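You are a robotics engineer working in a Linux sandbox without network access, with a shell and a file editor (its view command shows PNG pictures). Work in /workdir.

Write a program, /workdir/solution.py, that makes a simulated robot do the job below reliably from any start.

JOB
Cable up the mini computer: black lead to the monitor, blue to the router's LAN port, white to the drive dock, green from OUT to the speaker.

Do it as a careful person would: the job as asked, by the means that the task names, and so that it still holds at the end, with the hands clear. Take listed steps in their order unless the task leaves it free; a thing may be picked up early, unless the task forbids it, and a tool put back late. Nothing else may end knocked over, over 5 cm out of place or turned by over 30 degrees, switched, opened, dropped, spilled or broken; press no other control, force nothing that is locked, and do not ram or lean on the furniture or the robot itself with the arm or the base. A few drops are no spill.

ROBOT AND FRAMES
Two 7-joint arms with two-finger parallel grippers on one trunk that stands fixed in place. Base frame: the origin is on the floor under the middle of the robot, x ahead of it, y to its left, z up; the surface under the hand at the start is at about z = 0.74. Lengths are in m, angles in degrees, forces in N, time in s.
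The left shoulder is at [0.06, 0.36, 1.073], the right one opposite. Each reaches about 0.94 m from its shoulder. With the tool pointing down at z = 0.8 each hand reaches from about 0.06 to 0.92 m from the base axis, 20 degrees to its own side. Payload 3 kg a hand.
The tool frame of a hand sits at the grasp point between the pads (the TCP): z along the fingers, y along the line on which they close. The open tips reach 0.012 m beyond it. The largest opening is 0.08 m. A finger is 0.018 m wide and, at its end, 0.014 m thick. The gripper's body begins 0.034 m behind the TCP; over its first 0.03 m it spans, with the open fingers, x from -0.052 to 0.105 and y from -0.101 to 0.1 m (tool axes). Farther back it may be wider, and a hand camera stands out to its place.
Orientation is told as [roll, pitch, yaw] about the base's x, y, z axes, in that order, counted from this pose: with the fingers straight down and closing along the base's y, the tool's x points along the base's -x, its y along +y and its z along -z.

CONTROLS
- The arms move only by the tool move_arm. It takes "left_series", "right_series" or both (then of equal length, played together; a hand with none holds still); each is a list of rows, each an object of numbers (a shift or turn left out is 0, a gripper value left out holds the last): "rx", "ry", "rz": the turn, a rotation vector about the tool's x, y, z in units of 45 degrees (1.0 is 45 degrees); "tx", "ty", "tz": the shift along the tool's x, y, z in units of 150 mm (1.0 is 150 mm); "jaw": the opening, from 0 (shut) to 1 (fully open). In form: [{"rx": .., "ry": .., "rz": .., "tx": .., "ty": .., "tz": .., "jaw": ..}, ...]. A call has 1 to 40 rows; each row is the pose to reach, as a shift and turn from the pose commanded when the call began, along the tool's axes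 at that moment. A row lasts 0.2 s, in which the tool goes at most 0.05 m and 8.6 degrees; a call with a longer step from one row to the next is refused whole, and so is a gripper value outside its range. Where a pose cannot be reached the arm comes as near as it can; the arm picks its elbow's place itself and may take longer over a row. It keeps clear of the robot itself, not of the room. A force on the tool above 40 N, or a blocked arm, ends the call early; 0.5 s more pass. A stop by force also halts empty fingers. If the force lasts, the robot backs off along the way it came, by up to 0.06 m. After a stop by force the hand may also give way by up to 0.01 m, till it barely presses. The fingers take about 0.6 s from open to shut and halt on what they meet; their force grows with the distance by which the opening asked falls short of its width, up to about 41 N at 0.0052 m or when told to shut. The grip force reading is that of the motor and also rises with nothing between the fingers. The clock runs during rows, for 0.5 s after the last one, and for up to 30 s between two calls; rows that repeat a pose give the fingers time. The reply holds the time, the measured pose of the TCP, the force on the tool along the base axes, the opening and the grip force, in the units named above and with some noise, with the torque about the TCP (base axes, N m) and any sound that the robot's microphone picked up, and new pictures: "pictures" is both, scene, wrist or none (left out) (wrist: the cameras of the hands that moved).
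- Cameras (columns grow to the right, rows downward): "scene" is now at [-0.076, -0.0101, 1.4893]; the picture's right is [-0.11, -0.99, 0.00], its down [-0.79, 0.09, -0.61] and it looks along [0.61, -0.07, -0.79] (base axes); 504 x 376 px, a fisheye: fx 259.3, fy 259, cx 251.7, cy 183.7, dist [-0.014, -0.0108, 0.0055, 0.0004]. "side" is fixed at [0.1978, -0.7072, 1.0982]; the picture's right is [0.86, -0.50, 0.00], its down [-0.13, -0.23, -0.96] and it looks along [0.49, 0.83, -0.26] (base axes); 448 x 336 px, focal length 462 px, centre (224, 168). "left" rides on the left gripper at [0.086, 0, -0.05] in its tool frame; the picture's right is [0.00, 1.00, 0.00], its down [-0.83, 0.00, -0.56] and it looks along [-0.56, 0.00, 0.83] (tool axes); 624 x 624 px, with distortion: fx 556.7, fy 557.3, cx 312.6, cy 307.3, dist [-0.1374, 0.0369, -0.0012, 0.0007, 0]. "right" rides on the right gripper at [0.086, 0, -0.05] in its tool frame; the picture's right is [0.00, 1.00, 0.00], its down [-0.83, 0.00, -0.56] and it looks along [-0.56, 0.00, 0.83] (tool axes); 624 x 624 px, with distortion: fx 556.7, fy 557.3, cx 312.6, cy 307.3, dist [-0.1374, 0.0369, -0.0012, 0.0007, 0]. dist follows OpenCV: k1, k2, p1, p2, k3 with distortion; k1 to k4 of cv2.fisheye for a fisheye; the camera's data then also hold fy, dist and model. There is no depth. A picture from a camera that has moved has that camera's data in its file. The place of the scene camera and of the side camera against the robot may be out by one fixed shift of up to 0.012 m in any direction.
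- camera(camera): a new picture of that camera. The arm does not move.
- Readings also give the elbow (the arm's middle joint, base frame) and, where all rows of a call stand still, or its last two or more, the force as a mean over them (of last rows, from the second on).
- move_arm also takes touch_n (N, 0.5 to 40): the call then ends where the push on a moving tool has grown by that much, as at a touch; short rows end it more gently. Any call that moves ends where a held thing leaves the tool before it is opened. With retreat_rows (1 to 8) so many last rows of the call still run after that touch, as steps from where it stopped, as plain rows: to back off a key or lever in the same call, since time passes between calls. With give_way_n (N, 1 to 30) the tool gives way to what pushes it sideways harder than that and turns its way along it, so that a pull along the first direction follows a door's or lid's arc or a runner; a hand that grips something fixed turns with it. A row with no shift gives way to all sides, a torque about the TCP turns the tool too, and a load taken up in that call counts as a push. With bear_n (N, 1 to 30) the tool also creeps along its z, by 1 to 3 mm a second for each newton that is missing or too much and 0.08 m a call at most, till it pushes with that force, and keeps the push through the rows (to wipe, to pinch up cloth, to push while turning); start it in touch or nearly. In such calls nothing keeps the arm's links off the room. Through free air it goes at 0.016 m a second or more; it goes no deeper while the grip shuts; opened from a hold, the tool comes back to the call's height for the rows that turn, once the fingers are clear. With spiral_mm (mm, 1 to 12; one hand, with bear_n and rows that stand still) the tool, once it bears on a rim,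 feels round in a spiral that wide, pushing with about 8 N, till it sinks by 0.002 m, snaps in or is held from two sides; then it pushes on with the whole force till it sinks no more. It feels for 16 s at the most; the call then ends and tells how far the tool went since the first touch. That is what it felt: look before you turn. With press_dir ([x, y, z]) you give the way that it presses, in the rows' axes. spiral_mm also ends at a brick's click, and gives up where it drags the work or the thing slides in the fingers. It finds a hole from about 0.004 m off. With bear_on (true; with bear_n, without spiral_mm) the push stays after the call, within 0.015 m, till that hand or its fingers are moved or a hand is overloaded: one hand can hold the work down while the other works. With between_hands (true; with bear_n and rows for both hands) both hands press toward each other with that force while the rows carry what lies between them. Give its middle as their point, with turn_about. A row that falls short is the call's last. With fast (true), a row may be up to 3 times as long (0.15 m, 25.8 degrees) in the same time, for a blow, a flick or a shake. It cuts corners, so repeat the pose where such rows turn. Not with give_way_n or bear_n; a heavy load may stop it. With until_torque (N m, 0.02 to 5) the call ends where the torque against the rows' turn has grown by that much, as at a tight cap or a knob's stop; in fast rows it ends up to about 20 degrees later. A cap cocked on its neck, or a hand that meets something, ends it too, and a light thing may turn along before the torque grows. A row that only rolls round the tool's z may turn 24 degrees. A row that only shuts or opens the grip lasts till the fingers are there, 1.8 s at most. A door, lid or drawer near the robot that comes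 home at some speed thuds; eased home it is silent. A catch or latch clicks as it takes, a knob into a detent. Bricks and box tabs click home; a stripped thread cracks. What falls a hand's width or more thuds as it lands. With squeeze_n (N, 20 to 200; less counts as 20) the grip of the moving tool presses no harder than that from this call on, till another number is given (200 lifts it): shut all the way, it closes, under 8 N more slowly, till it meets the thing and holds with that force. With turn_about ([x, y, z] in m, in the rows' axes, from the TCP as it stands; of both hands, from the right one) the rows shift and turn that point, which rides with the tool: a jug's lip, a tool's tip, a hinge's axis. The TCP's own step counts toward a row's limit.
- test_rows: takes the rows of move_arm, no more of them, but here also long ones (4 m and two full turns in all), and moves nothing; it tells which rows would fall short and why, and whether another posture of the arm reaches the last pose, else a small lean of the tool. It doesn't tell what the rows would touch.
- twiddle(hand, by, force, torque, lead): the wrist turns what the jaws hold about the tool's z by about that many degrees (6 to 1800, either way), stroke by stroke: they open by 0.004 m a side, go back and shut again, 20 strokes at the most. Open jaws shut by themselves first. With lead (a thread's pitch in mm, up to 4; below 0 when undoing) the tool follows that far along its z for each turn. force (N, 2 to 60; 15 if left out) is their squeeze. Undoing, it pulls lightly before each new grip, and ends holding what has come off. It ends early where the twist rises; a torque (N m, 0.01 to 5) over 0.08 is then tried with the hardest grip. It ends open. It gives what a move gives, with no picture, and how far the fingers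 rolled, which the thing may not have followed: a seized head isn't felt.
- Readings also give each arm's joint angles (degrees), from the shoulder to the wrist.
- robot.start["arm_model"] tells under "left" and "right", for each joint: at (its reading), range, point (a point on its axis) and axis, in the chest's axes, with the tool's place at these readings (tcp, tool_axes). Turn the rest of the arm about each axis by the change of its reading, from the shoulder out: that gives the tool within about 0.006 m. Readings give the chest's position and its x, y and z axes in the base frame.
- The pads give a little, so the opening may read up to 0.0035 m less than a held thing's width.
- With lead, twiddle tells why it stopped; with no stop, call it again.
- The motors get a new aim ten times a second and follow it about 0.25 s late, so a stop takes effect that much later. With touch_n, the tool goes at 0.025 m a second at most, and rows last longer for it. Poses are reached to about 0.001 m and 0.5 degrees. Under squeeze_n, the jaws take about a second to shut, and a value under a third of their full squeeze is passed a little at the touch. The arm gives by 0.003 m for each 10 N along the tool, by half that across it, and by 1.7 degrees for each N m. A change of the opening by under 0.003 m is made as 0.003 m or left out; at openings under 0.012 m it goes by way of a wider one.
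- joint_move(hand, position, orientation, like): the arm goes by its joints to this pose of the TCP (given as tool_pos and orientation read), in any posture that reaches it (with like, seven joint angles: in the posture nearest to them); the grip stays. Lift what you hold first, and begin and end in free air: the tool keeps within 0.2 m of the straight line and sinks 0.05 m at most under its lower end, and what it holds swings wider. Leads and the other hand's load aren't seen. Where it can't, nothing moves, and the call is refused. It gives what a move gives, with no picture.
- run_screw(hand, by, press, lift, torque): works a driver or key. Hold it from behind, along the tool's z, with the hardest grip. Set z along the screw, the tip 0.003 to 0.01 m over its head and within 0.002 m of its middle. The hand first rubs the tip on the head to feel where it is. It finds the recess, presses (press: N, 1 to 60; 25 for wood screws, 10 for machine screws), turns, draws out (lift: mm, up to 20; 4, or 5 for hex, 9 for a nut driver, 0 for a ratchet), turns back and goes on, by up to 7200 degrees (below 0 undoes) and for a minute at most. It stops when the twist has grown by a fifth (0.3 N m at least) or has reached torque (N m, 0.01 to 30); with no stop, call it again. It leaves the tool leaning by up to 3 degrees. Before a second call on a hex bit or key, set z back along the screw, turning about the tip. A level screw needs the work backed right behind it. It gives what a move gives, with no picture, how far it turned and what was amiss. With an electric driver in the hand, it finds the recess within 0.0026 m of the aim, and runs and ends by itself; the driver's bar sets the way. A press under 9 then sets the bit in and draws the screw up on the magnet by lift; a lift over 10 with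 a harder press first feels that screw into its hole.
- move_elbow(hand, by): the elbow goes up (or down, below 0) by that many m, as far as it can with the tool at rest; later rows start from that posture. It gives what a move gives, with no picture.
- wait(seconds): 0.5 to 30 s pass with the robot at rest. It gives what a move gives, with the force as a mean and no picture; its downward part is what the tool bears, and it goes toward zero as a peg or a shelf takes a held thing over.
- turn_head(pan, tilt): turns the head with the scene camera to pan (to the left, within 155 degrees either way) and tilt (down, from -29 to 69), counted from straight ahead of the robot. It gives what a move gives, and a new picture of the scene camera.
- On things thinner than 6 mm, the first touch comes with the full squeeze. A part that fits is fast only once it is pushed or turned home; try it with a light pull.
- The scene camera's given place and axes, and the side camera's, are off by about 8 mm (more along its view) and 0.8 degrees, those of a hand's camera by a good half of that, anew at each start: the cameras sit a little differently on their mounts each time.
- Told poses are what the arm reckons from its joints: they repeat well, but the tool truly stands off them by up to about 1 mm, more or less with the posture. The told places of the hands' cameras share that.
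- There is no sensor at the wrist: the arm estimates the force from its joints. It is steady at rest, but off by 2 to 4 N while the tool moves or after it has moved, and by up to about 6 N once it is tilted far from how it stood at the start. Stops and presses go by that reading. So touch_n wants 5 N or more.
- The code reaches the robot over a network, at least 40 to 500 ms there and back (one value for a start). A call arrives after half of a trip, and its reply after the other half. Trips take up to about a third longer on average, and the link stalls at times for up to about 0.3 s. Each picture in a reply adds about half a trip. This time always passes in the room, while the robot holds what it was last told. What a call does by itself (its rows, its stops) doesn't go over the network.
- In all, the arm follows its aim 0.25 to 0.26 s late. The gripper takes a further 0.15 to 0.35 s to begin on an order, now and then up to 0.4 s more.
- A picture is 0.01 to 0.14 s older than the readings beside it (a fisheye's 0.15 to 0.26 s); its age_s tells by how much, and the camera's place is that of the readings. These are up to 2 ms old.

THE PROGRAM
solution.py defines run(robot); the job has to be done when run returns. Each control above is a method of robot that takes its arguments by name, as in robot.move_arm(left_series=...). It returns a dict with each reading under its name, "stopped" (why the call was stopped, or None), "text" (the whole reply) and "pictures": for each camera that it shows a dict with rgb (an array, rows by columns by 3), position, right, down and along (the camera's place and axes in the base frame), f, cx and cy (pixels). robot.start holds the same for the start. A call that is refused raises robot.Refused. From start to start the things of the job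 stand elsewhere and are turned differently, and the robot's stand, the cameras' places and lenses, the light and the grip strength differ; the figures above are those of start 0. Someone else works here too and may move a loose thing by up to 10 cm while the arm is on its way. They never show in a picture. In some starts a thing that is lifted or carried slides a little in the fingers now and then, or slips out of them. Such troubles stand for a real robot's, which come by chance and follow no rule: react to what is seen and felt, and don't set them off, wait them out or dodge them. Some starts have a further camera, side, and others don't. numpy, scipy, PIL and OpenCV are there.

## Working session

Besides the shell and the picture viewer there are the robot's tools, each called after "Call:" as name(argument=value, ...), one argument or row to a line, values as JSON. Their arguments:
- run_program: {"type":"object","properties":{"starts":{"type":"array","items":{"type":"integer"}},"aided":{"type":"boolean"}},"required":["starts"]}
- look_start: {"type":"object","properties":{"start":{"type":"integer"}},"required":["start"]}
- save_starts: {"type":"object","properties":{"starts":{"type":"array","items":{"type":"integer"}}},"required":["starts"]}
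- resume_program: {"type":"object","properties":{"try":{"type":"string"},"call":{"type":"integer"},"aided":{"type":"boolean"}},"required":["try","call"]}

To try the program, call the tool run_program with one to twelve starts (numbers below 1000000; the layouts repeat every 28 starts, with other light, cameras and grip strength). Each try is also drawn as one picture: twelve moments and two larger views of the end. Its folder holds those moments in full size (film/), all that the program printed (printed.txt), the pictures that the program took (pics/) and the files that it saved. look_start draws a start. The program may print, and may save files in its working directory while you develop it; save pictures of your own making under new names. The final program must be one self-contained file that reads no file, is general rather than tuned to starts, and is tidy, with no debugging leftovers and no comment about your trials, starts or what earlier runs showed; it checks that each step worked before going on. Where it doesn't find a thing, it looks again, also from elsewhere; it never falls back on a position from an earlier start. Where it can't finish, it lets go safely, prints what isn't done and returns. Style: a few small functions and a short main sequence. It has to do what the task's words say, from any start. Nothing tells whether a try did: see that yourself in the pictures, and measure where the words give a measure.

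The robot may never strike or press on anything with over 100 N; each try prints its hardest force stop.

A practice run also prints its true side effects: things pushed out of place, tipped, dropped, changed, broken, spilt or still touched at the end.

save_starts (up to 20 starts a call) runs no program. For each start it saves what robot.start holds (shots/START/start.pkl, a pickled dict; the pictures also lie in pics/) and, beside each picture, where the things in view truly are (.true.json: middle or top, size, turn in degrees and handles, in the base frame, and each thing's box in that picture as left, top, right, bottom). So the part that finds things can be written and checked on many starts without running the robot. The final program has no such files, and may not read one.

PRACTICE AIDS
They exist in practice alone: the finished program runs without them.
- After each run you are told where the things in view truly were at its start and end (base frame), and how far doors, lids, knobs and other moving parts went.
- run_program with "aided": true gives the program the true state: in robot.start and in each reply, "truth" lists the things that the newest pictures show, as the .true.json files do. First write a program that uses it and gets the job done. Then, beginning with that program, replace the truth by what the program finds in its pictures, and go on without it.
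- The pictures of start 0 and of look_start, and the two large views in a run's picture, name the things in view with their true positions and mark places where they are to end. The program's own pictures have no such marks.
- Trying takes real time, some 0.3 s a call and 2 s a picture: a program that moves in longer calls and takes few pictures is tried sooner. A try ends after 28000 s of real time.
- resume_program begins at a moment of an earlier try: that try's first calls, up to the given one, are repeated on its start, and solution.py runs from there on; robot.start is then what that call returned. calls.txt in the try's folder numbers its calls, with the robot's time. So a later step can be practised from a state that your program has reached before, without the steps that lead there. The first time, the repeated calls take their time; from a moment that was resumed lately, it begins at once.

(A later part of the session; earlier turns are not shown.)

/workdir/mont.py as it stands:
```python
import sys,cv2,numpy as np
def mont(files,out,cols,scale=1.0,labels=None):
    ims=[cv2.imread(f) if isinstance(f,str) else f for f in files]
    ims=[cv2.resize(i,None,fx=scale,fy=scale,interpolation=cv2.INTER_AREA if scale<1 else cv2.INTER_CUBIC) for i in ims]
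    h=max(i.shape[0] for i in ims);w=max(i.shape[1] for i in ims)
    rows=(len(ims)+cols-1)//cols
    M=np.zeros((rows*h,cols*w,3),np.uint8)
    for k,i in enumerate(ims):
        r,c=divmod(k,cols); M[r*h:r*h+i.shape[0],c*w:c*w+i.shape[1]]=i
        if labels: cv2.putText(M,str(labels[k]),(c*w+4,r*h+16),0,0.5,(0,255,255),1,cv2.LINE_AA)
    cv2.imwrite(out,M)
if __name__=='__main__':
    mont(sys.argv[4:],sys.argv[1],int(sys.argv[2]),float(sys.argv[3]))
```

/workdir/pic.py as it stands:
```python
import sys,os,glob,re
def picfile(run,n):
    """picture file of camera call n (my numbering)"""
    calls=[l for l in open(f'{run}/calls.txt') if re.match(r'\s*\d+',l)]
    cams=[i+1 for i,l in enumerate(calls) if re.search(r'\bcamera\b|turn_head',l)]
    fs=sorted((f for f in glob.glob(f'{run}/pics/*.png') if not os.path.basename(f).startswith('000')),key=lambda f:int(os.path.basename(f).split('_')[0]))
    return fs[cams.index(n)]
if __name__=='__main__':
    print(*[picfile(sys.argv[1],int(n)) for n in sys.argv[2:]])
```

Call:
run_program(
  starts=[1000,1001,1011,1012,1013,1014,1015,1016],
  aided=true,
)

```text
start 1000: the program ran to its end; ended at 800 s after 443 calls; force stops 0; side effects: none; picture: runs/018_start1000/film.png
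truly, at the start (base frame, m): black lead middle [0.688, 0.213, 0.749]; black plug middle [0.701, 0.068, 0.752], turned 177.0 degrees; black plug middle [0.659, 0.07, 0.752], turned 177.0 degrees; blue lead middle [0.612, 0.217, 0.749]; blue plug middle [0.625, 0.07, 0.753], turned 177.0 degrees; blue plug middle [0.583, 0.073, 0.753], turned 177.0 degrees; white lead middle [0.586, -0.231, 0.748]; white plug middle [0.615, -0.089, 0.751], turned -3.0 degrees; white plug middle [0.574, -0.086, 0.751], turned -3.0 degrees; green lead middle [0.662, -0.236, 0.748]; green plug middle [0.691, -0.09, 0.751], turned -3.0 degrees; green plug middle [0.65, -0.088, 0.751], turned -3.0 degrees; speaker middle [0.788, -0.313, 0.821], turned -93.0 degrees; drive dock middle [0.795, -0.183, 0.807], turned -93.0 degrees; door lever middle [0.389, 0.572, 1.021], turned to -0.0 degrees (shut 0.0, open 40.0); small monitor middle [0.823, 0.293, 0.837], turned -93.0 degrees
truly, at the end (base frame, m): black lead middle [0.672, 0.196, 0.763]; black plug middle [0.749, 0.05, 0.78], turned -92.0 degrees; black plug middle [0.761, 0.295, 0.78], turned -90.0 degrees; blue lead middle [0.609, 0.085, 0.758]; blue plug middle [0.754, 0.124, 0.78], turned -93.0 degrees; blue plug middle [0.748, 0.017, 0.78], turned -94.0 degrees; white lead middle [0.604, -0.113, 0.759]; white plug middle [0.734, -0.181, 0.78], turned -93.0 degrees; white plug middle [0.744, -0.018, 0.78], turned -91.0 degrees; green lead middle [0.64, -0.177, 0.763]; green plug middle [0.745, -0.051, 0.78], turned -93.0 degrees; green plug middle [0.729, -0.31, 0.78], turned -94.0 degrees; door lever middle [0.389, 0.572, 1.021], turned to -0.0 degrees (shut 0.0, open 40.0); speaker middle [0.788, -0.313, 0.821], turned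 -93.0 degrees
truly, parts that move: door lever turns from 0 (shut) to 40 (open) degrees: -0 at the start, -0 to -0 on the way, -0 at the end
Trying again, black lead to monitor: the black plug is not between the fingers.
Trying again, black lead to monitor: the black plug is not between the fingers.
Trying again, black lead to monitor: the black plug is not between the fingers.
Trying again, blue lead to computer NET: the blue plug is not between the fingers.
All four leads are plugged in at both ends.

start 1001: the program ran to its end; ended at 689 s after 390 calls; force stops 0; side effects: none; picture: runs/018_start1001/film.png
truly, at the start (base frame, m): black lead middle [0.679, 0.3, 0.749]; black plug middle [0.707, 0.157, 0.752], turned -177.0 degrees; black plug middle [0.665, 0.155, 0.752], turned -177.0 degrees; blue lead middle [0.603, 0.296, 0.749]; blue plug middle [0.631, 0.151, 0.753], turned -177.0 degrees; blue plug middle [0.589, 0.149, 0.753], turned -177.0 degrees; white lead middle [0.625, -0.153, 0.748]; white plug middle [0.639, -0.008, 0.751], turned 3.0 degrees; white plug middle [0.597, -0.01, 0.751], turned 3.0 degrees; green lead middle [0.7, -0.149, 0.748]; green plug middle [0.714, -0.001, 0.751], turned 3.0 degrees; green plug middle [0.672, -0.004, 0.751], turned 3.0 degrees; speaker middle [0.834, -0.213, 0.821], turned -87.0 degrees; door lever middle [0.389, 0.622, 1.021], turned to -0.0 degrees (shut 0.0, open 40.0); drive dock middle [0.828, -0.083, 0.807], turned -87.0 degrees; small monitor middle [0.804, 0.393, 0.837], turned -87.0 degrees
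truly, at the end (base frame, m): black lead middle [0.645, 0.263, 0.761]; black plug middle [0.756, 0.146, 0.78], turned -90.0 degrees; black plug middle [0.743, 0.39, 0.78], turned -85.0 degrees; blue lead middle [0.614, 0.173, 0.757]; blue plug middle [0.754, 0.219, 0.78], turned -87.0 degrees; blue plug middle [0.759, 0.112, 0.78], turned -90.0 degrees; white lead middle [0.629, -0.034, 0.759]; white plug middle [0.767, -0.086, 0.78], turned -87.0 degrees; white plug middle [0.759, 0.076, 0.78], turned -83.0 degrees; green lead middle [0.67, -0.093, 0.764]; green plug middle [0.763, 0.043, 0.78], turned -87.0 degrees; green plug middle [0.775, -0.216, 0.78], turned -88.0 degrees; door lever middle [0.389, 0.622, 1.021], turned to -0.0 degrees (shut 0.0, open 40.0); small monitor middle [0.804, 0.393, 0.837], turned -87.0 degrees
truly, parts that move: door lever turns from 0 (shut) to 40 (open) degrees: -0 at the start, -0 to -0 on the way, -0 at the end
Trying again, black lead to computer VIDEO: the black plug is not between the fingers.
Trying again, black lead to computer VIDEO: the black plug is not between the fingers.
All four leads are plugged in at both ends.

start 1011: the program ran to its end; ended at 638 s after 386 calls; force stops 0; side effects: none; picture: runs/018_start1011/film.png
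truly, at the start (base frame, m): black lead middle [0.731, 0.407, 0.749]; black plug middle [0.752, 0.263, 0.752], turned 180.0 degrees; black plug middle [0.71, 0.263, 0.752], turned 180.0 degrees; blue lead middle [0.655, 0.407, 0.749]; blue plug middle [0.676, 0.261, 0.753], turned 180.0 degrees; blue plug middle [0.634, 0.261, 0.753], turned 180.0 degrees; white lead middle [0.654, -0.043, 0.748]; white plug middle [0.676, 0.102, 0.751], turned 0.0 degrees; white plug middle [0.634, 0.102, 0.751], turned 0.0 degrees; green lead middle [0.73, -0.043, 0.748]; green plug middle [0.752, 0.104, 0.751], turned 0.0 degrees; green plug middle [0.71, 0.104, 0.751], turned 0.0 degrees; door lever middle [0.389, 0.722, 1.021], turned to -0.0 degrees (shut 0.0, open 40.0); speaker middle [0.861, -0.113, 0.821], turned -90.0 degrees
truly, at the end (base frame, m): black lead middle [0.689, 0.374, 0.759]; black plug middle [0.799, 0.25, 0.779], turned -97.0 degrees; black plug middle [0.8, 0.493, 0.78], turned -88.0 degrees; blue lead middle [0.662, 0.286, 0.758]; blue plug middle [0.802, 0.322, 0.78], turned -90.0 degrees; blue plug middle [0.803, 0.214, 0.78], turned -91.0 degrees; white lead middle [0.665, 0.077, 0.759]; white plug middle [0.8, 0.017, 0.78], turned -89.0 degrees; white plug middle [0.801, 0.18, 0.78], turned -88.0 degrees; green lead middle [0.703, 0.015, 0.763]; green plug middle [0.803, 0.146, 0.78], turned -90.0 degrees; green plug middle [0.802, -0.113, 0.78], turned -90.0 degrees; door lever middle [0.389, 0.722, 1.021], turned to -0.0 degrees (shut 0.0, open 40.0)
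truly, parts that move: door lever turns from 0 (shut) to 40 (open) degrees: -0 at the start, -0 to -0 on the way, -0 at the end
Trying again, black lead to computer VIDEO: the black plug is not between the fingers.
Trying again, blue lead to computer NET: the blue plug is not between the fingers.
All four leads are plugged in at both ends.

start 1012: the program ran to its end; ended at 653 s after 394 calls; force stops 0; side effects: none; picture: runs/018_start1012/film.png
truly, at the start (base frame, m): black lead middle [0.717, 0.28, 0.749]; black plug middle [0.73, 0.134, 0.752], turned 177.0 degrees; black plug middle [0.688, 0.137, 0.752], turned 177.0 degrees; blue lead middle [0.642, 0.284, 0.749]; blue plug middle [0.654, 0.136, 0.753], turned 177.0 degrees; blue plug middle [0.612, 0.139, 0.753], turned 177.0 degrees; white lead middle [0.617, -0.165, 0.748]; white plug middle [0.646, -0.022, 0.751], turned -3.0 degrees; white plug middle [0.604, -0.02, 0.751], turned -3.0 degrees; green lead middle [0.693, -0.17, 0.748]; green plug middle [0.722, -0.024, 0.751], turned -3.0 degrees; green plug middle [0.68, -0.022, 0.751], turned -3.0 degrees; door lever middle [0.389, 0.622, 1.021], turned to -0.0 degrees (shut 0.0, open 40.0); speaker middle [0.819, -0.247, 0.821], turned -93.0 degrees
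truly, at the end (base frame, m): black lead middle [0.678, 0.248, 0.761]; black plug middle [0.778, 0.118, 0.78], turned -97.0 degrees; black plug middle [0.791, 0.362, 0.78], turned -91.0 degrees; blue lead middle [0.641, 0.159, 0.758]; blue plug middle [0.784, 0.191, 0.78], turned -93.0 degrees; blue plug middle [0.779, 0.083, 0.78], turned -94.0 degrees; white lead middle [0.634, -0.046, 0.759]; white plug middle [0.765, -0.114, 0.78], turned -93.0 degrees; white plug middle [0.775, 0.049, 0.78], turned -92.0 degrees; green lead middle [0.668, -0.11, 0.764]; green plug middle [0.775, 0.015, 0.78], turned -93.0 degrees; green plug middle [0.761, -0.243, 0.78], turned -93.0 degrees; door lever middle [0.389, 0.622, 1.021], turned to -0.0 degrees (shut 0.0, open 40.0)
truly, parts that move: door lever turns from 0 (shut) to 40 (open) degrees: -0 at the start, -0 to -0 on the way, -0 at the end
Trying again, black lead to computer VIDEO: the black plug is not between the fingers.
Trying again, black lead to computer VIDEO: the black plug is not between the fingers.
Trying again, black lead to computer VIDEO: the black plug is not between the fingers.
Trying again, blue lead to router LAN: the blue plug is not between the fingers.
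All four leads are plugged in at both ends.

start 1013: the program ran to its end; ended at 777 s after 448 calls; force stops 0; side effects: none; picture: runs/018_start1013/film.png
truly, at the start (base frame, m): black lead middle [0.706, 0.282, 0.749]; black plug middle [0.729, 0.138, 0.752], turned -179.0 degrees; black plug middle [0.687, 0.138, 0.752], turned -179.0 degrees; blue lead middle [0.63, 0.281, 0.749]; blue plug middle [0.653, 0.135, 0.753], turned -179.0 degrees; blue plug middle [0.611, 0.135, 0.753], turned -179.0 degrees; white lead middle [0.637, -0.169, 0.748]; white plug middle [0.656, -0.024, 0.751], turned 1.0 degrees; white plug middle [0.614, -0.024, 0.751], turned 1.0 degrees; green lead middle [0.712, -0.167, 0.748]; green plug middle [0.731, -0.02, 0.751], turned 1.0 degrees; green plug middle [0.69, -0.021, 0.751], turned 1.0 degrees; door lever middle [0.389, 0.622, 1.021], turned to -0.0 degrees (shut 0.0, open 40.0); router middle [0.837, 0.221, 0.816], turned -89.0 degrees; speaker middle [0.844, -0.236, 0.821], turned -89.0 degrees; teal job board middle [0.751, 0.058, 0.766], turned -89.0 degrees
truly, at the end (base frame, m): black lead middle [0.672, 0.249, 0.762]; black plug middle [0.778, 0.126, 0.78], turned -93.0 degrees; black plug middle [0.774, 0.37, 0.78], turned -88.0 degrees; blue lead middle [0.638, 0.155, 0.758]; blue plug middle [0.779, 0.198, 0.78], turned -89.0 degrees; blue plug middle [0.781, 0.091, 0.78], turned -90.0 degrees; white lead middle [0.646, -0.05, 0.759]; white plug middle [0.781, -0.106, 0.78], turned -88.0 degrees; white plug middle [0.779, 0.056, 0.78], turned -87.0 degrees; green lead middle [0.686, -0.111, 0.764]; green plug middle [0.782, 0.023, 0.78], turned -89.0 degrees; green plug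 middle [0.786, -0.237, 0.78], turned -89.0 degrees; door lever middle [0.389, 0.622, 1.021], turned to -0.0 degrees (shut 0.0, open 40.0)
truly, parts that move: door lever turns from 0 (shut) to 40 (open) degrees: -0 at the start, -0 to -0 on the way, -0 at the end
Trying again, white lead to drive dock: the white plug is not between the fingers.
Trying again, white lead to computer USB: the white plug is not between the fingers.
Trying again, white lead to computer USB: the fingers came down on something.
Trying again, green lead to speaker: the green plug is not between the fingers.
All four leads are plugged in at both ends.

start 1014: the program ran to its end; ended at 1777 s after 808 calls; force stops 0; side effects: none; picture: runs/018_start1014/film.png
truly, at the start (base frame, m): black lead middle [0.69, 0.311, 0.749]; black plug middle [0.706, 0.166, 0.752], turned 178.0 degrees; black plug middle [0.664, 0.168, 0.752], turned 178.0 degrees; blue lead middle [0.614, 0.313, 0.749]; blue plug middle [0.63, 0.167, 0.753], turned 178.0 degrees; blue plug middle [0.588, 0.168, 0.753], turned 178.0 degrees; white lead middle [0.599, -0.136, 0.748]; white plug middle [0.625, 0.008, 0.751], turned -2.0 degrees; white plug middle [0.583, 0.009, 0.751], turned -2.0 degrees; green lead middle [0.675, -0.138, 0.748]; green plug middle [0.701, 0.008, 0.751], turned -2.0 degrees; green plug middle [0.659, 0.009, 0.751], turned -2.0 degrees; speaker middle [0.803, -0.213, 0.821], turned -92.0 degrees; door lever middle [0.389, 0.672, 1.021], turned to -0.0 degrees (shut 0.0, open 40.0); small monitor middle [0.823, 0.394, 0.837], turned -92.0 degrees; drive dock middle [0.807, -0.083, 0.807], turned -92.0 degrees
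truly, at the end (base frame, m): black lead middle [0.66, 0.278, 0.759]; black plug middle [0.754, 0.15, 0.779], turned -92.0 degrees; black plug middle [0.763, 0.395, 0.78], turned -91.0 degrees; blue lead middle [0.612, 0.271, 0.756]; blue plug middle [0.671, 0.177, 0.766], turned -95.0 degrees; blue plug middle [0.758, 0.223, 0.78], turned -92.0 degrees; white lead middle [0.614, -0.017, 0.759]; white plug middle [0.746, -0.081, 0.78], turned -91.0 degrees; white plug middle [0.752, 0.081, 0.78], turned -90.0 degrees; green lead middle [0.651, -0.08, 0.764]; green plug middle [0.754, 0.048, 0.78], turned -92.0 degrees; green plug middle [0.745, -0.211, 0.78], turned -92.0 degrees; door lever middle [0.389, 0.672, 1.021], turned to -0.0 degrees (shut 0.0, open 40.0)
truly, parts that move: door lever turns from 0 (shut) to 40 (open) degrees: -0 at the start, -0 to -0 on the way, -0 at the end
Trying again, blue lead to router LAN: the blue plug is not between the fingers.
Trying again, blue lead to router LAN: on a closer look there is no blue plug to be taken here.
Trying again, blue lead to router LAN: the blue plug is not between the fingers.
Trying again, blue lead to router LAN: the blue plug is not between the fingers.
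Trying again, blue lead to computer NET: on a closer look there is no blue plug to be taken here.
Trying again, blue lead to computer NET: on a closer look there is no blue plug to be taken here.
Trying again, blue lead to computer NET: on a closer look there is no blue plug to be taken here.
Trying again, blue lead to computer NET: on a closer look there is no blue plug to be taken here.
Trying again, blue lead to computer NET: on a closer look there is no blue plug to be taken here.
Trying again, blue lead to computer NET: on a closer look there is no blue plug to be taken here.
Trying again, blue lead to computer NET: on a closer look there is no blue plug to be taken here.
Trying again, blue lead to computer NET: on a closer look there is no blue plug to be taken here.
Trying again, white lead to drive dock: the white plug is not between the fingers.
Trying again, blue lead to computer NET: on a closer look there is no blue plug to be taken here.
Trying again, blue lead to computer NET: on a closer look there is no blue plug to be taken here.
Trying again, blue lead to computer NET: on a closer look there is no blue plug to be taken here.
Trying again, blue lead to computer NET: on a closer look there is no blue plug to be taken here.
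Trying again, blue lead to computer NET: on a closer look there is no blue plug to be taken here.
Trying again, blue lead to computer NET: on a closer look there is no blue plug to be taken here.
Trying again, blue lead to computer NET: on a closer look there is no blue plug to be taken here.
Trying again, blue lead to computer NET: on a closer look there is no blue plug to be taken here.
Not done: blue lead to computer NET.

start 1015: the program ran to its end; ended at 609 s after 375 calls; force stops 0; side effects: none; picture: runs/018_start1015/film.png
truly, at the start (base frame, m): black lead middle [0.713, 0.304, 0.749]; black plug middle [0.738, 0.16, 0.752], turned -178.0 degrees; black plug middle [0.695, 0.159, 0.752], turned -178.0 degrees; blue lead middle [0.637, 0.302, 0.749]; blue plug middle [0.662, 0.156, 0.753], turned -178.0 degrees; blue plug middle [0.62, 0.155, 0.753], turned -178.0 degrees; white lead middle [0.649, -0.148, 0.748]; white plug middle [0.666, -0.003, 0.751], turned 2.0 degrees; white plug middle [0.624, -0.004, 0.751], turned 2.0 degrees; green lead middle [0.725, -0.146, 0.748]; green plug middle [0.742, 0.002, 0.751], turned 2.0 degrees; green plug middle [0.7, 0.001, 0.751], turned 2.0 degrees; speaker middle [0.857, -0.212, 0.821], turned -88.0 degrees; small monitor middle [0.84, 0.395, 0.837], turned -88.0 degrees; drive dock middle [0.853, -0.082, 0.807], turned -88.0 degrees; router middle [0.844, 0.245, 0.816], turned -88.0 degrees
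truly, at the end (base frame, m): black lead middle [0.677, 0.268, 0.761]; black plug middle [0.787, 0.148, 0.78], turned -91.0 degrees; black plug middle [0.78, 0.392, 0.78], turned -87.0 degrees; blue lead middle [0.66, 0.211, 0.759]; blue plug middle [0.786, 0.221, 0.78], turned -88.0 degrees; blue plug middle [0.789, 0.114, 0.78], turned -91.0 degrees; white lead middle [0.656, -0.028, 0.759]; white plug middle [0.792, -0.084, 0.78], turned -88.0 degrees; white plug middle [0.788, 0.078, 0.78], turned -87.0 degrees; green lead middle [0.695, -0.089, 0.763]; green plug middle [0.792, 0.045, 0.78], turned -88.0 degrees; green plug middle [0.799, -0.214, 0.78], turned -89.0 degrees; door lever middle [0.389, 0.672, 1.021], turned to -0.0 degrees (shut 0.0, open 40.0)
truly, parts that move: door lever turns from 0 (shut) to 40 (open) degrees: -0 at the start, -0 to -0 on the way, -0 at the end
Trying again, black lead to monitor: the black plug is not between the fingers.
Trying again, black lead to computer VIDEO: the black plug is not between the fingers.
Trying again, blue lead to router LAN: the blue plug is not between the fingers.
All four leads are plugged in at both ends.

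start 1016: the program ran to its end; ended at 785 s after 442 calls; force stops 0; side effects: none; picture: runs/018_start1016/film.png
truly, at the start (base frame, m): black lead middle [0.698, 0.279, 0.749]; black plug middle [0.712, 0.134, 0.752], turned 177.0 degrees; black plug middle [0.67, 0.136, 0.752], turned 177.0 degrees; blue lead middle [0.622, 0.283, 0.749]; blue plug middle [0.636, 0.136, 0.753], turned 177.0 degrees; blue plug middle [0.594, 0.138, 0.753], turned 177.0 degrees; white lead middle [0.6, -0.166, 0.748]; white plug middle [0.628, -0.023, 0.751], turned -3.0 degrees; white plug middle [0.586, -0.021, 0.751], turned -3.0 degrees; green lead middle [0.676, -0.17, 0.748]; green plug middle [0.704, -0.024, 0.751], turned -3.0 degrees; green plug middle [0.662, -0.022, 0.751], turned -3.0 degrees; speaker middle [0.802, -0.247, 0.821], turned -93.0 degrees; door lever middle [0.389, 0.622, 1.021], turned to -0.0 degrees (shut 0.0, open 40.0); drive dock middle [0.809, -0.117, 0.807], turned -93.0 degrees; small monitor middle [0.832, 0.36, 0.837], turned -93.0 degrees
truly, at the end (base frame, m): black lead middle [0.666, 0.248, 0.76]; black plug middle [0.76, 0.118, 0.779], turned -96.0 degrees; black plug middle [0.772, 0.362, 0.78], turned -91.0 degrees; blue lead middle [0.642, 0.115, 0.769]; blue plug middle [0.761, 0.083, 0.78], turned -93.0 degrees; blue plug middle [0.765, 0.19, 0.78], turned -92.0 degrees; white lead middle [0.617, -0.049, 0.759]; white plug middle [0.748, -0.114, 0.78], turned -93.0 degrees; white plug middle [0.756, 0.048, 0.779], turned -91.0 degrees; green lead middle [0.654, -0.112, 0.764]; green plug middle [0.757, 0.015, 0.78], turned -92.0 degrees; green plug middle [0.745, -0.244, 0.78], turned -93.0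 degrees; door lever middle [0.389, 0.622, 1.021], turned to -0.0 degrees (shut 0.0, open 40.0)
truly, parts that move: door lever turns from 0 (shut) to 40 (open) degrees: -0 at the start, -0 to -0 on the way, -0 at the end
Trying again, blue lead to router LAN: the blue plug is not between the fingers.
Trying again, blue lead to computer NET: the blue plug is not between the fingers.
Trying again, green lead to speaker: the green plug is not between the fingers.
All four leads are plugged in at both ends.
```

```bash
cd /workdir; python3 brief.py runs/018_start1014 runs/018_start1011 runs/018_start1013 runs/018_start1016| cut -c1-170 | uniq -c -w 20 | cut -c6-
```

```text
 1 == runs/018_start1014  cal 37 cal 36
 1   l monitor        #51[1.4 1.1 -0.9 | 0.6 0.5 0.1]0.83* SNAP +shift
 1   l computer VIDEO #96[1.1 0.7 0.1 | 1.9 -0.7 -0.3]0.87 SNAP
 1   l router LAN    
 1     !! FAULT drop blue #120 plug (-90.1 104.8 46.9 | -0.0 -0.2 0.1)
 1     !! insert #124 the blue plug is not between the fingers
 1   l router LAN    
 1     !! FAULT drop blue #147 plug (-139.3 64.9 39.8 | -0.1 -0.2 -41.0)
 1     !! insert #151 the blue plug is not between the fingers
 1   l router LAN     #175[-0.9 1.1 0.3 | -0.2 0.4 0.1]0.86
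 1     !! FAULT drop blue #178 plug (-15.1 140.4 34.6 | -0.1 0.3 -0.1)
 1     !! insert #182 the blue plug is not between the fingers
 1   l router LAN     #205[-1.4 1.0 1.5 | 0.0 -2.1 0.1]0.84 SNAP
 1   r drive dock     #441[-0.3 0.2 0.5 | 0.1 0.2 0.1]1.00
 1     !! FAULT drop white #443 plug (-15.8 -164.4 34.2 | 0.1 0.1 -0.1)
 1     !! insert #447 the white plug is not between the fingers
 1   r drive dock     #470[-0.5 0.2 1.1 | 0.1 0.5 -0.0]1.00 SNAP
 1   r computer USB   #500[-0.4 0.2 -0.7 | 0.3 0.3 0.0]1.00 SNAP
 1   r speaker        #532[0.4 0.2 -0.2 | -3.1 0.2 0.0]0.96 SNAP +shift
 1   l computer OUT   #578[-0.7 1.2 0.6 | -1.3 0.3 0.5]0.91 SNAP
 1   END real 2012 s last seen 0.1/1 1.1/1 0.8/-0 -0.8/1 0.0/0 -0.1/0 2.1/0 0.3/1
 1 == runs/018_start1011  cal 34 cal 41
 1   l monitor        #50[0.1 0.8 0.0 | 1.7 0.0 0.0]0.87 SNAP
 1   l computer VIDEO
 1     !! FAULT slide black #77 [ 2.3 -1.7  6.4] #80[3.9 0.6 1.6 | 1.8 -6.6 -0.4]0.82
 1     !! FAULT drop black #81 plug (-23.2 65.9 34.2 | -0.1 -0.4 -0.0)
 1     !! insert #85 the black plug is not between the fingers +shift
 1   l computer VIDEO
 1     !! FAULT slide black #119 [1.3 1.2 5. ] #122[1.5 0.8 2.4 | 0.2 -6.3 0.1]0.81 SNAP
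 1   l router LAN     #153[-1.9 0.8 0.5 | 1.4 0.3 -0.2]0.78 SNAP
 1   l computer NET   #183[-1.1 0.9 1.6 | -2.5 -0.2 0.2]0.83
 1     !! FAULT drop blue #185 plug (-19.6 32.2 35.1 | -0.0 0.0 0.2)
 1     !! insert #189 the blue plug is not between the fingers
 1   l computer NET   #219[-1.0 0.7 1.6 | 1.1 -2.3 -0.0]0.86 SNAP
 1   r drive dock     #250[-0.5 0.3 -0.0 | 1.2 0.0 0.0]0.99 SNAP
 1   l computer USB   #281[-0.9 1.0 0.1 | 1.4 -0.4 0.2]1.00 SNAP
 1   r speaker        #312[-0.2 0.3 1.2 | -2.4 -0.6 0.1]0.96 SNAP +shift
 1   l computer OUT   #357[-2.3 1.0 1.0 | -0.4 1.0 0.3]0.93 SNAP
 1   END real 1028 s last seen 0.7/0 -1.2/-2 -0.3/0 0.3/0 -0.8/1 0.2/0 -0.5/0 -0.6/-0
 1 == runs/018_start1013  cal 34 cal 41
 1   l monitor        #54[0.6 -0.4 -1.0 | 3.1 -2.7 0.3]0.78 SNAP +shift +shift
 1   l computer VIDEO #112[0.6 -0.8 -0.5 | 2.8 -1.2 0.2]0.74* spiral nosnap
 1     AGAIN SNAP
 1   l router LAN     #155[-2.2 -0.6 0.5 | 0.2 0.3 0.3]0.86 SNAP
 1   l computer NET   #185[-2.5 -0.7 -0.4 | -0.7 0.8 0.1]0.88
 1     !! FAULT slide blue #186 [-3.   1.7 -1.9] SNAP
 1   r drive dock    
 1     !! FAULT drop white #215 plug (-69.6 -145.6 62.8 | 0.2 -8.9 0.0)
 1     !! insert #219 the white plug is not between the fingers
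 1   r drive dock     #242[-0.6 -0.1 0.2 | 0.2 -1.3 0.1]0.95 SNAP
 1   r computer USB  
 1     !! FAULT drop white #264 plug (-113.6 -60.8 42.7 | 0.2 -0.0 20.0)
 1     !! insert #268 the white plug is not between the fingers
 1     !! take #288 the fingers came down on something
 1   l computer USB   #314[0.6 -0.8 -1.1 | 4.9 -5.0 -0.3]0.97 SNAP
 1   r speaker        #346[-0.7 0.0 -0.2 | -1.1 -0.3 0.1]0.83
 1     !! FAULT drop green #347 plug (-28.9 -295.5 33.5 | -0.1 0.0 -0.1)
 1     !! insert #351 the green plug is not between the fingers
 1   r speaker        #375[0.4 0.2 0.0 | 0.4 -0.1 -0.0]0.84 SNAP +shift
 1   l computer OUT   #420[-0.5 -1.0 0.5 | -0.6 -5.3 -0.1]0.97 SNAP
 1   END real 1119 s last seen 0.6/0 1.0/0 -0.3/1 0.6/1 -0.7/0 0.3/-0 1.1/0 -0.1/-0
 1 == runs/018_start1016  cal 32 cal 35
 1   l monitor        #51[-1.3 -0.5 -0.4 | 3.5 -2.0 -0.9]0.76*
 1     !! FAULT slide black #53 [-1.1 -1.3  1.9] SNAP +shift
 1   l computer VIDEO #95[-0.7 -0.2 -0.7 | 1.3 -0.4 0.1]0.90 SNAP
 1   l router LAN     #126[-1.3 -0.2 0.5 | 0.6 0.1 -0.1]0.83
 1     !! FAULT drop blue #129 plug (-14.2 139.5 34.0 | -0.0 -0.1 -0.0)
 1     !! insert #133 the blue plug is not between the fingers
 1   l router LAN     #157[-1.1 -0.1 0.7 | 0.1 0.1 -0.0]0.75 SNAP
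 1   l computer NET   <#184 pop> #188[-0.1 -0.2 0.1 | -4.2 -1.2 -0.2]0.78
 1     !! FAULT drop blue #189 plug (-26.3 32.2 32.5 | 0.0 0.2 0.1)
 1     !! insert #193 the blue plug is not between the fingers
 1   l computer NET   #218[-0.9 -0.2 -0.5 | 1.3 1.5 -0.0]0.76 SNAP
 1   r drive dock     #249[-0.5 0.5 0.9 | 0.1 -2.0 0.1]1.00 SNAP
 1   r computer USB   #279[0.3 0.5 0.3 | -0.7 -0.3 0.2]0.99 SNAP
 1   r speaker       
 1     !! FAULT drop green #307 plug (-84.4 -294.8 41.2 | -0.1 0.0 0.2)
 1     !! insert #311 the green plug is not between the fingers
 1   r speaker        #335[1.6 0.3 -0.6 | 0.6 -0.3 -0.1]0.77 SNAP +shift
 1   r computer OUT   #379[-0.1 0.6 1.5 | -2.1 -4.1 0.4]0.94 SNAP
 1   l router LAN     #420[-1.9 -0.1 0.2 | 0.7 0.3 0.0]0.82 SNAP
 1   END real 1229 s last seen 0.0/-1 None/-60 -1.0/1 0.3/1 0.2/1 -0.2/-1 0.8/0 0.4/-1
```

```bash
cd /workdir && grep -v "^   #" runs/018_start1014/log.txt | sed -n '/connect blue computer NET/,$p' | cut -c1-170 | head -24; grep -E "fit seat|see_seated" runs/018_start1011/log.txt | cut -c1-130| sed -n '3,4p;17,20p'; sed -n '/#17[6-9] /p;/#18[0-8] /p' runs/018_start1016/log.txt | cut -c1-170
```

```text
> connect blue computer NET
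  survey #217 blue(-90.5 90.8 7.1|-0 -0 -4) blue(8.0 144.7 7.1|-0 -0 -1)
  = choose_grasp left firm cost 0.0 (-95.7 91.1 15.4 | -0.0 -15.0 -3.7) open 23.0 strain 0.74
  = choose_grasp None
  = choose_grasp None
  survey #219 blue(-91.0 82.2 7.1|0 -0 -9) blue(11.1 125.3 7.1|-0 0 -177)
  = choose_grasp left firm cost 0.0 (-96.1 83.0 15.4 | 0.0 -15.0 -9.1) open 23.0 strain 0.74
  = choose_grasp None
  = choose_grasp None
  survey #221 blue(-91.0 97.1 7.2|-0 -0 3)
  = choose_grasp left firm cost 0.0 (-96.3 96.9 15.4 | -0.0 -15.0 2.6) open 23.0 strain 0.74
  survey #224
  survey #227 blue(-89.1 85.9 7.0|-0 -0 -3)
  = choose_grasp left firm cost 0.0 (-94.3 86.2 15.4 | -0.0 -15.0 -3.0) open 23.0 strain 0.74
  elbow [ 25.  -7. -31. 135.  -8.  55. -33.] -> [ -7.  -6.   1. 135.  -4.  54. -36.] None
  survey #230 blue(-94.6 78.9 7.0|0 0 -12)
  = choose_grasp left firm cost 0.0 (-99.8 80.0 15.4 | 0.0 -15.0 -11.9) open 23.0 strain 0.73
  survey #232
  survey #235
  survey #240 blue(-101.0 90.3 18.1|77 -11 -2)
  survey #240
  survey #240
> recover left
> recover right
  fit seat #132 change (0.8 -0.1 -1.0 | 0.0 0.8 -0.4) score 0.93 (first 0.93 of 5)
  = see_seated ('(0.8 -0.1 -1.0 | 0.0 0.8 -0.4)', 'TRUE tip 9.4 of 8.5 (mini computer face 0.2)')
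  fit seat #369 change (0.7 -0.4 0.1 | -0.1 -0.3 1.9) score 0.65 (first 0.65 of 5)
  = see_seated ('(0.7 -0.4 0.1 | -0.1 -0.3 1.9)', 'TRUE tip 8.5 of 8.5 (small monitor face -0.2)')
  fit seat #371 change (-1.2 1.1 0.3 | -0.4 -0.1 -3.5) score 0.62 (first 0.46 of 5)
  = see_seated ('(-1.2 1.1 0.3 | -0.4 -0.1 -3.5)', 'TRUE tip 6.4 of 8.5 (mini computer face 1.2)')
   #176 t=306 l 2 (-37.6 138.6 55.3 | -6.1 -15.3 -10.8) F [-0.   0.7  0.6] gap 24.4    j [  4  10 103  -5]
   #177 t=309 l 11 (-36.8 138.8 18.4 | -6.3 -14.8 -10.8) F [ 0.  -0.3  0.7] gap 24.4 7   j [  4  10 101  -5]
   #178 t=310 l 3 (-36.9 138.9 18.6 | -6.3 -14.8 -10.8) F [0.1 0.1 1.1] gap 14.5    j [  4  10 101  -5]
   #179 t=313 l 7 (-123.8 137.9 47.5 | -6.3 -14.8 -10.8) F [ 0.5 -0.7 -0.6] gap 14.3    j [  3  12 122  -4]
   #180 t=314 l 3 (-118.2 132.9 55.8 | -6.3 -15.0 1.8) F [-0.5 -0.5  0.2] gap 14.3    j [ 13   4 122   9]
   #181 t=316 l 6 (-108.1 35.3 58.4 | -5.9 -14.9 2.0) F [ 2.7  5.5 -1.1] gap 14.3    j [ 26  -2 114  20]
   #182 t=317 l 4 (-86.1 60.1 77.8 | -0.3 -28.0 -0.4) F [ 1.3 -0.1  1. ] gap 14.3    j [ 39 -18 117  27]
   #184 t=319 l 4 (-84.5 1.8 78.1 | 0.2 -27.8 -0.1) F [1.1 0.1 0.5] gap 14.3   ['heard: pop'] j [ 47 -21 111  32]
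   #186 t=321 l 4 (-108.7 33.5 53.3 | -6.2 -15.2 2.1) F [1.4 0.5 0.2] gap 14.3    j [ 27  -2 113  20]
   #187 t=323 l 6 (-120.7 33.5 54.2 | -5.5 14.9 1.6) F [ 0.9  1.2 -0.8] gap 14.3    j [19  4 92 16]
  fit hand #188 change (-0.1 -0.2 0.1 | -4.2 -1.2 -0.2) score 0.78 (first 0.78 of 1)
```

```bash
cd /workdir && python3 mont.py v/a.png 3 0.8 $(python3 pic.py runs/018_start1014 217 237 240) $(python3 pic.py runs/018_start1011 132 371) $(python3 pic.py runs/018_start1016 183)
```

```text
Traceback (most recent call last):
  File "/workdir/pic.py", line 9, in <module>
    print(*[picfile(sys.argv[1],int(n)) for n in sys.argv[2:]])
            ~~~~~~~^^^^^^^^^^^^^^^^^^^^
  File "/workdir/pic.py", line 7, in picfile
    return fs[cams.index(n)]
              ~~~~~~~~~~^^^
ValueError: 237 is not in list
```

View /workdir/v/a.png

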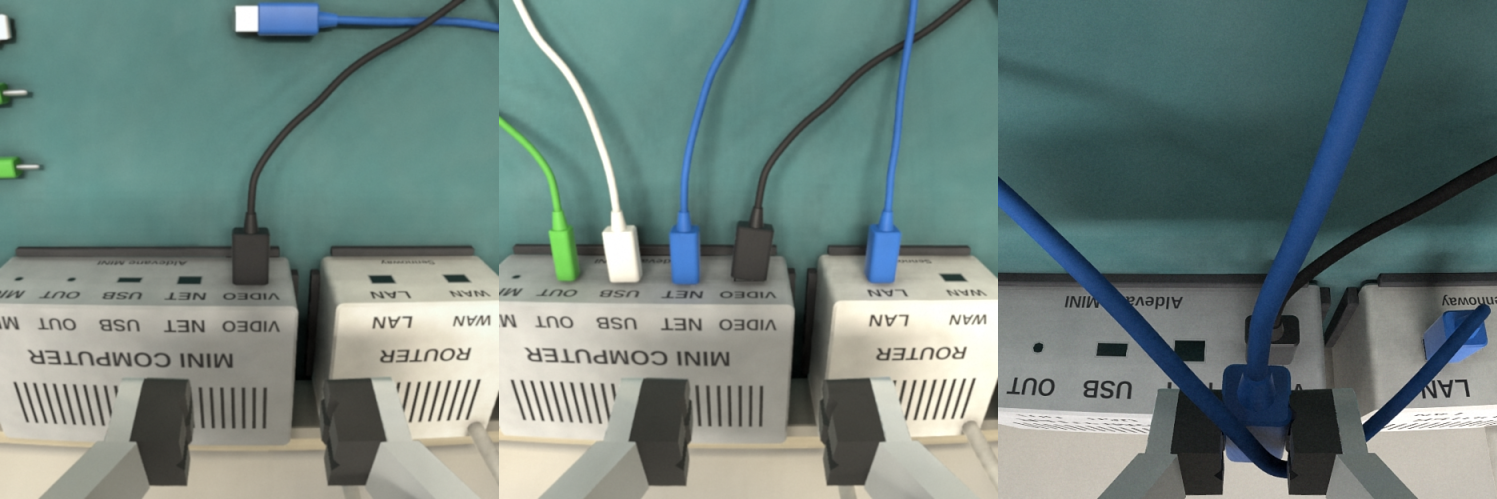

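```bash
cd /workdir && sed -n '/#183 /,/#230 /p' runs/018_start1011/log.txt | cut -c1-150 | grep -v "choose_grasp" | head -60; python3 mont.py v/a.png 3 0.8 $(python3 pic.py runs/018_start1014 217 238 240) $(python3 pic.py runs/018_start1011 196 202 229)
```

```text
  fit hand #183 change (-1.1 0.9 1.6 | -2.5 -0.2 0.2) score 0.83 (first 0.83 of 1)
  = see_in_hand (16.7 0.9 -11.6 | -2.4 14.8 0.2)
   #184 t=293 l 9 (-46.5 31.1 41.1 | 2.5 -14.7 -0.6) F [-1.7 -1.3 -0.4] gap 14.3    j [ 36 -25  94  -4]
   #185 t=294 l 2 (-38.8 31.0 42.0 | 2.5 -14.7 -0.6) F [-1.3 -0.7 -1.1] gap 14.3    j [ 35 -25  92  -3]
!! FAULT drop blue #185 plug (-19.6 32.2 35.1 | -0.0 0.0 0.2)
   #186 t=296 l 3 (-38.8 31.0 42.1 | 2.5 -14.7 -1.1) F [-0.1  0.3 -0.7] gap 21.3    j [ 35 -25  92  -4]
   #187 t=297 l 3 (-38.8 31.0 42.0 | 2.5 -14.7 -1.1) F [-0.1  0.5 -0.6] gap 21.3    j [ 35 -25  92  -4]
   #188 t=299 l 3 (-38.8 30.9 42.0 | 2.5 -14.7 -1.1) F [-0.2  0.6 -0.7] gap 0.0    j [ 35 -25  92  -4]
   #189 t=300 l 2 (-38.8 30.9 42.0 | 2.5 -14.7 -0.6) F [-0.9  0.9  0.4] gap 0.0    j [ 35 -25  92  -3]
!! insert #189 the blue plug is not between the fingers
> recover left
   #190 t=302 l 3 (-38.8 30.9 42.0 | 2.5 -14.7 -0.6) F [-1.1  0.8  0.2] gap 16.0    j [ 35 -25  92  -3]
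   #191 t=303 l 5 (-59.8 30.5 92.2 | 2.4 -14.9 -0.6) F [-1.3 -1.7 -1.6] gap 16.0    j [ 39 -28 100  -2]
   #192 t=307 l 15 (-331.1 155.5 354.1 | 0.0 0.0 0.3) F [-0.8 -1.6 -1.5] gap 16.0    j [ 49 -41 138  21]
> recover right
   #193 t=310 l 9 (-206.1 31.2 255.5 | 0.0 5.0 -0.2) F [-1.6  0.1 -1.5] gap 30.0    j [ 58 -46 116   6]
  elbow [ 58.  13. -46. 116.  12.  60.   6.] -> [ 20.  10.  -5. 116.   2.  60.  13.] None
  survey #195 blue(-28.9 30.2 7.0|0 0 164)
   #196 t=318 l 13 (-54.2 -12.5 154.5 | -0.3 -0.1 59.6) F [-1.2 -1.  -0.4] gap 30.0    j [ 24 -11  83  70]
   #198 t=322 l 16 (-50.5 37.3 94.1 | -0.1 -8.0 -15.4) F [-0.6 -1.  -2. ] gap 30.0    j [ 8  3 94 -3]
  survey #199 blue(-30.3 30.7 7.2|0 -0 -15)
> take left blue
   #200 t=326 l 8 (-36.2 31.1 62.5 | 4.1 -14.7 -16.2) F [-1.1 -0.5 -0.3] gap 19.0    j [12  0 95  2]
   #201 t=327 l 2 (-35.8 32.0 54.8 | 4.5 -15.1 -15.8) F [-1.9 -0.2 -0.9] gap 19.0    j [12 -1 95  2]
   #202 t=330 l 11 (-36.5 29.0 22.0 | 4.2 -15.3 -16.2) F [-0.5 -0.8 -1.5] gap 19.0 7 TOUCH  j [12 -1 93  2]
   #203 t=331 l 2 (-36.0 28.6 25.8 | 4.0 -15.3 -16.2) F [-0.6 -0.8 -1.8] gap 19.0    j [12 -1 93  2]
   #204 t=332 l 2 (-35.9 32.7 26.8 | 4.5 -15.0 -15.9) F [-0.3 -3.6  0.7] gap 18.8    j [12 -1 93  2]
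   #205 t=333 l 4 (-36.5 31.6 21.2 | 4.3 -15.2 -16.2) F [ 0.6 -1.3  1.4] gap 18.9 7 TOUCH  j [12 -1 93  2]
   #206 t=334 l 2 (-36.5 31.6 23.8 | 4.1 -15.1 -16.2) F [-0.1 -0.4 -0.1] gap 19.0    j [12 -1 93  2]
   #207 t=335 l 2 (-35.9 30.8 25.4 | 4.3 -15.0 -15.9) F [-0.1 -0.6 -1. ] gap 19.0    j [12 -1 93  2]
   #208 t=337 l 4 (-36.0 29.2 17.4 | 4.3 -15.0 -15.9) F [-0.8 -0.5  0.6] gap 18.9 7   j [13 -1 92  3]
   #209 t=338 l 3 (-36.0 29.3 17.4 | 4.3 -14.9 -15.9) F [-0.2  0.2  0.3] gap 14.1    j [13 -1 92  3]
   #210 t=340 l 7 (-121.3 29.5 46.5 | 4.3 -15.0 -15.9) F [ 0.  -0.4 -0.8] gap 14.1    j [ 16  -3 115   6]
> insert left computer NET
   #211 t=342 l 4 (-115.2 23.8 54.3 | 3.9 -14.9 -1.0) F [-1.5  0.8 -1.9] gap 14.1    j [ 24 -10 113  21]
   #212 t=343 l 2 (-105.6 31.7 57.9 | 3.9 -14.9 -1.1) F [-1.3 -1.1 -0.7] gap 14.1    j [ 23 -10 111  20]
   #213 t=344 l 3 (-85.0 62.3 78.1 | 0.1 -28.1 0.1) F [-2.4 -2.2 -1. ] gap 14.1    j [ 19 -10 116  18]
   #215 t=346 l 4 (-85.5 1.7 77.9 | 0.1 -28.1 -0.0) F [-0.5 -1.2  1.3] gap 14.1    j [ 29 -14 113  24]
  = see_socket ('computer NET', '(0.2 0.1 0.1 | 0.0 0.0 0.0)')
   #217 t=347 l 4 (-105.4 31.0 52.5 | 4.4 -14.9 -1.3) F [-0.5 -1.  -0.5] gap 14.1    j [ 24 -11 111  19]
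   #218 t=349 l 6 (-118.4 31.5 51.7 | 3.4 15.2 -1.0) F [ 0.3 -0.5 -1.7] gap 14.1    j [16 -3 87 10]
  fit hand #219 change (-1.0 0.7 1.6 | 1.1 -2.3 -0.0) score 0.86 (first 0.86 of 1)
  = see_in_hand (16.9 0.8 -13.1 | -2.9 12.7 0.1)
   #220 t=351 l 8 (-45.4 30.7 43.1 | 3.0 -12.8 -0.8) F [-0.8 -0.6 -0.1] gap 14.1    j [18 -7 94 15]
   #221 t=352 l 2 (-38.4 30.8 43.4 | 3.0 -12.7 -0.8) F [-1.5 -0.3 -1.2] gap 14.1    j [18 -7 92 15]
   #222 t=353 l 2 (-33.6 31.0 43.3 | 3.0 -12.8 -0.8) F [-1.  -1.2 -0.4] gap 14.1    j [18 -7 91 15]
   #223 t=357 l 20 (-19.6 31.1 43.8 | 3.1 -11.9 -0.5) F [-2.4 -0.   0.3] gap 14.1 28 TOUCH ['heard: snap'] j [17 -6 86 14]
   #224 t=358 l 3 (-19.9 31.1 43.4 | 3.0 -12.8 -0.5) F [ 6.9  0.1 -2.5] gap 14.1 15   j [17 -7 86 15]
   #225 t=360 l 2 (-19.9 31.1 43.5 | 3.0 -12.7 -0.5) F [ 3.   1.6 -0.8] gap 14.1    j [17 -7 86 15]
  = push_home (True, 'SNAP', '(-0.7 0.4 0.3 | -0.0 -0.0 0.2)')
   #226 t=361 l 3 (-20.5 30.5 43.2 | 3.0 -12.7 -0.5) F [-0.9  0.7 -0.4] gap 18.2    j [18 -7 87 15]
   #227 t=363 l 5 (-40.2 29.6 94.6 | 3.0 -12.7 -0.5) F [ 0.5  0.1 -1.2] gap 18.2    j [19 -7 94 15]
   #228 t=365 l 10 (-43.5 32.8 187.2 | 0.1 10.2 -0.1) F [-0.4 -1.8 -0.5] gap 30.2    j [13 -3 67  9]
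  fit seat #229 change (0.0 0.1 0.7 | 0.1 -0.1 -0.1) score 1.00 (first 0.99 of 6)
  = see_seated ('(0.0 0.1 0.7 | 0.1 -0.1 -0.1)', 'TRUE tip 13.5 of 12.0 (mini computer face 0.2)')
> connect white drive dock
   #230 t=368 l 9 (-205.8 -79.0 255.6 | 0.1 5.0 0.2) F [-0.3 -0.1 -0.9] gap 30.2    j [ 24   0 108  24]Traceback (most recent call last):
  File "/workdir/pic.py", line 9, in <module>
    print(*[picfile(sys.argv[1],int(n)) for n in sys.argv[2:]])
            ~~~~~~~^^^^^^^^^^^^^^^^^^^^
  File "/workdir/pic.py", line 7, in picfile
    return fs[cams.index(n)]
              ~~~~~~~~~~^^^
ValueError: 196 is not in list
```

```bash
cd /workdir && ls runs/018_start1014/survey_2[1-4]*; python3 mont.py v/a.png 3 0.8 $(python3 pic.py runs/018_start1014 217 240 224) $(python3 pic.py runs/018_start1011 195 199 229)
```

```text
runs/018_start1014/survey_215.pkl
runs/018_start1014/survey_217.pkl
runs/018_start1014/survey_219.pkl
runs/018_start1014/survey_221.pkl
runs/018_start1014/survey_224.pkl
runs/018_start1014/survey_227.pkl
runs/018_start1014/survey_230.pkl
runs/018_start1014/survey_232.pkl
runs/018_start1014/survey_235.pkl
runs/018_start1014/survey_238.pkl
runs/018_start1014/survey_240.pkl
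runs/018_start1014/survey_244.pkl
runs/018_start1014/survey_246.pkl
runs/018_start1014/survey_248.pkl
```

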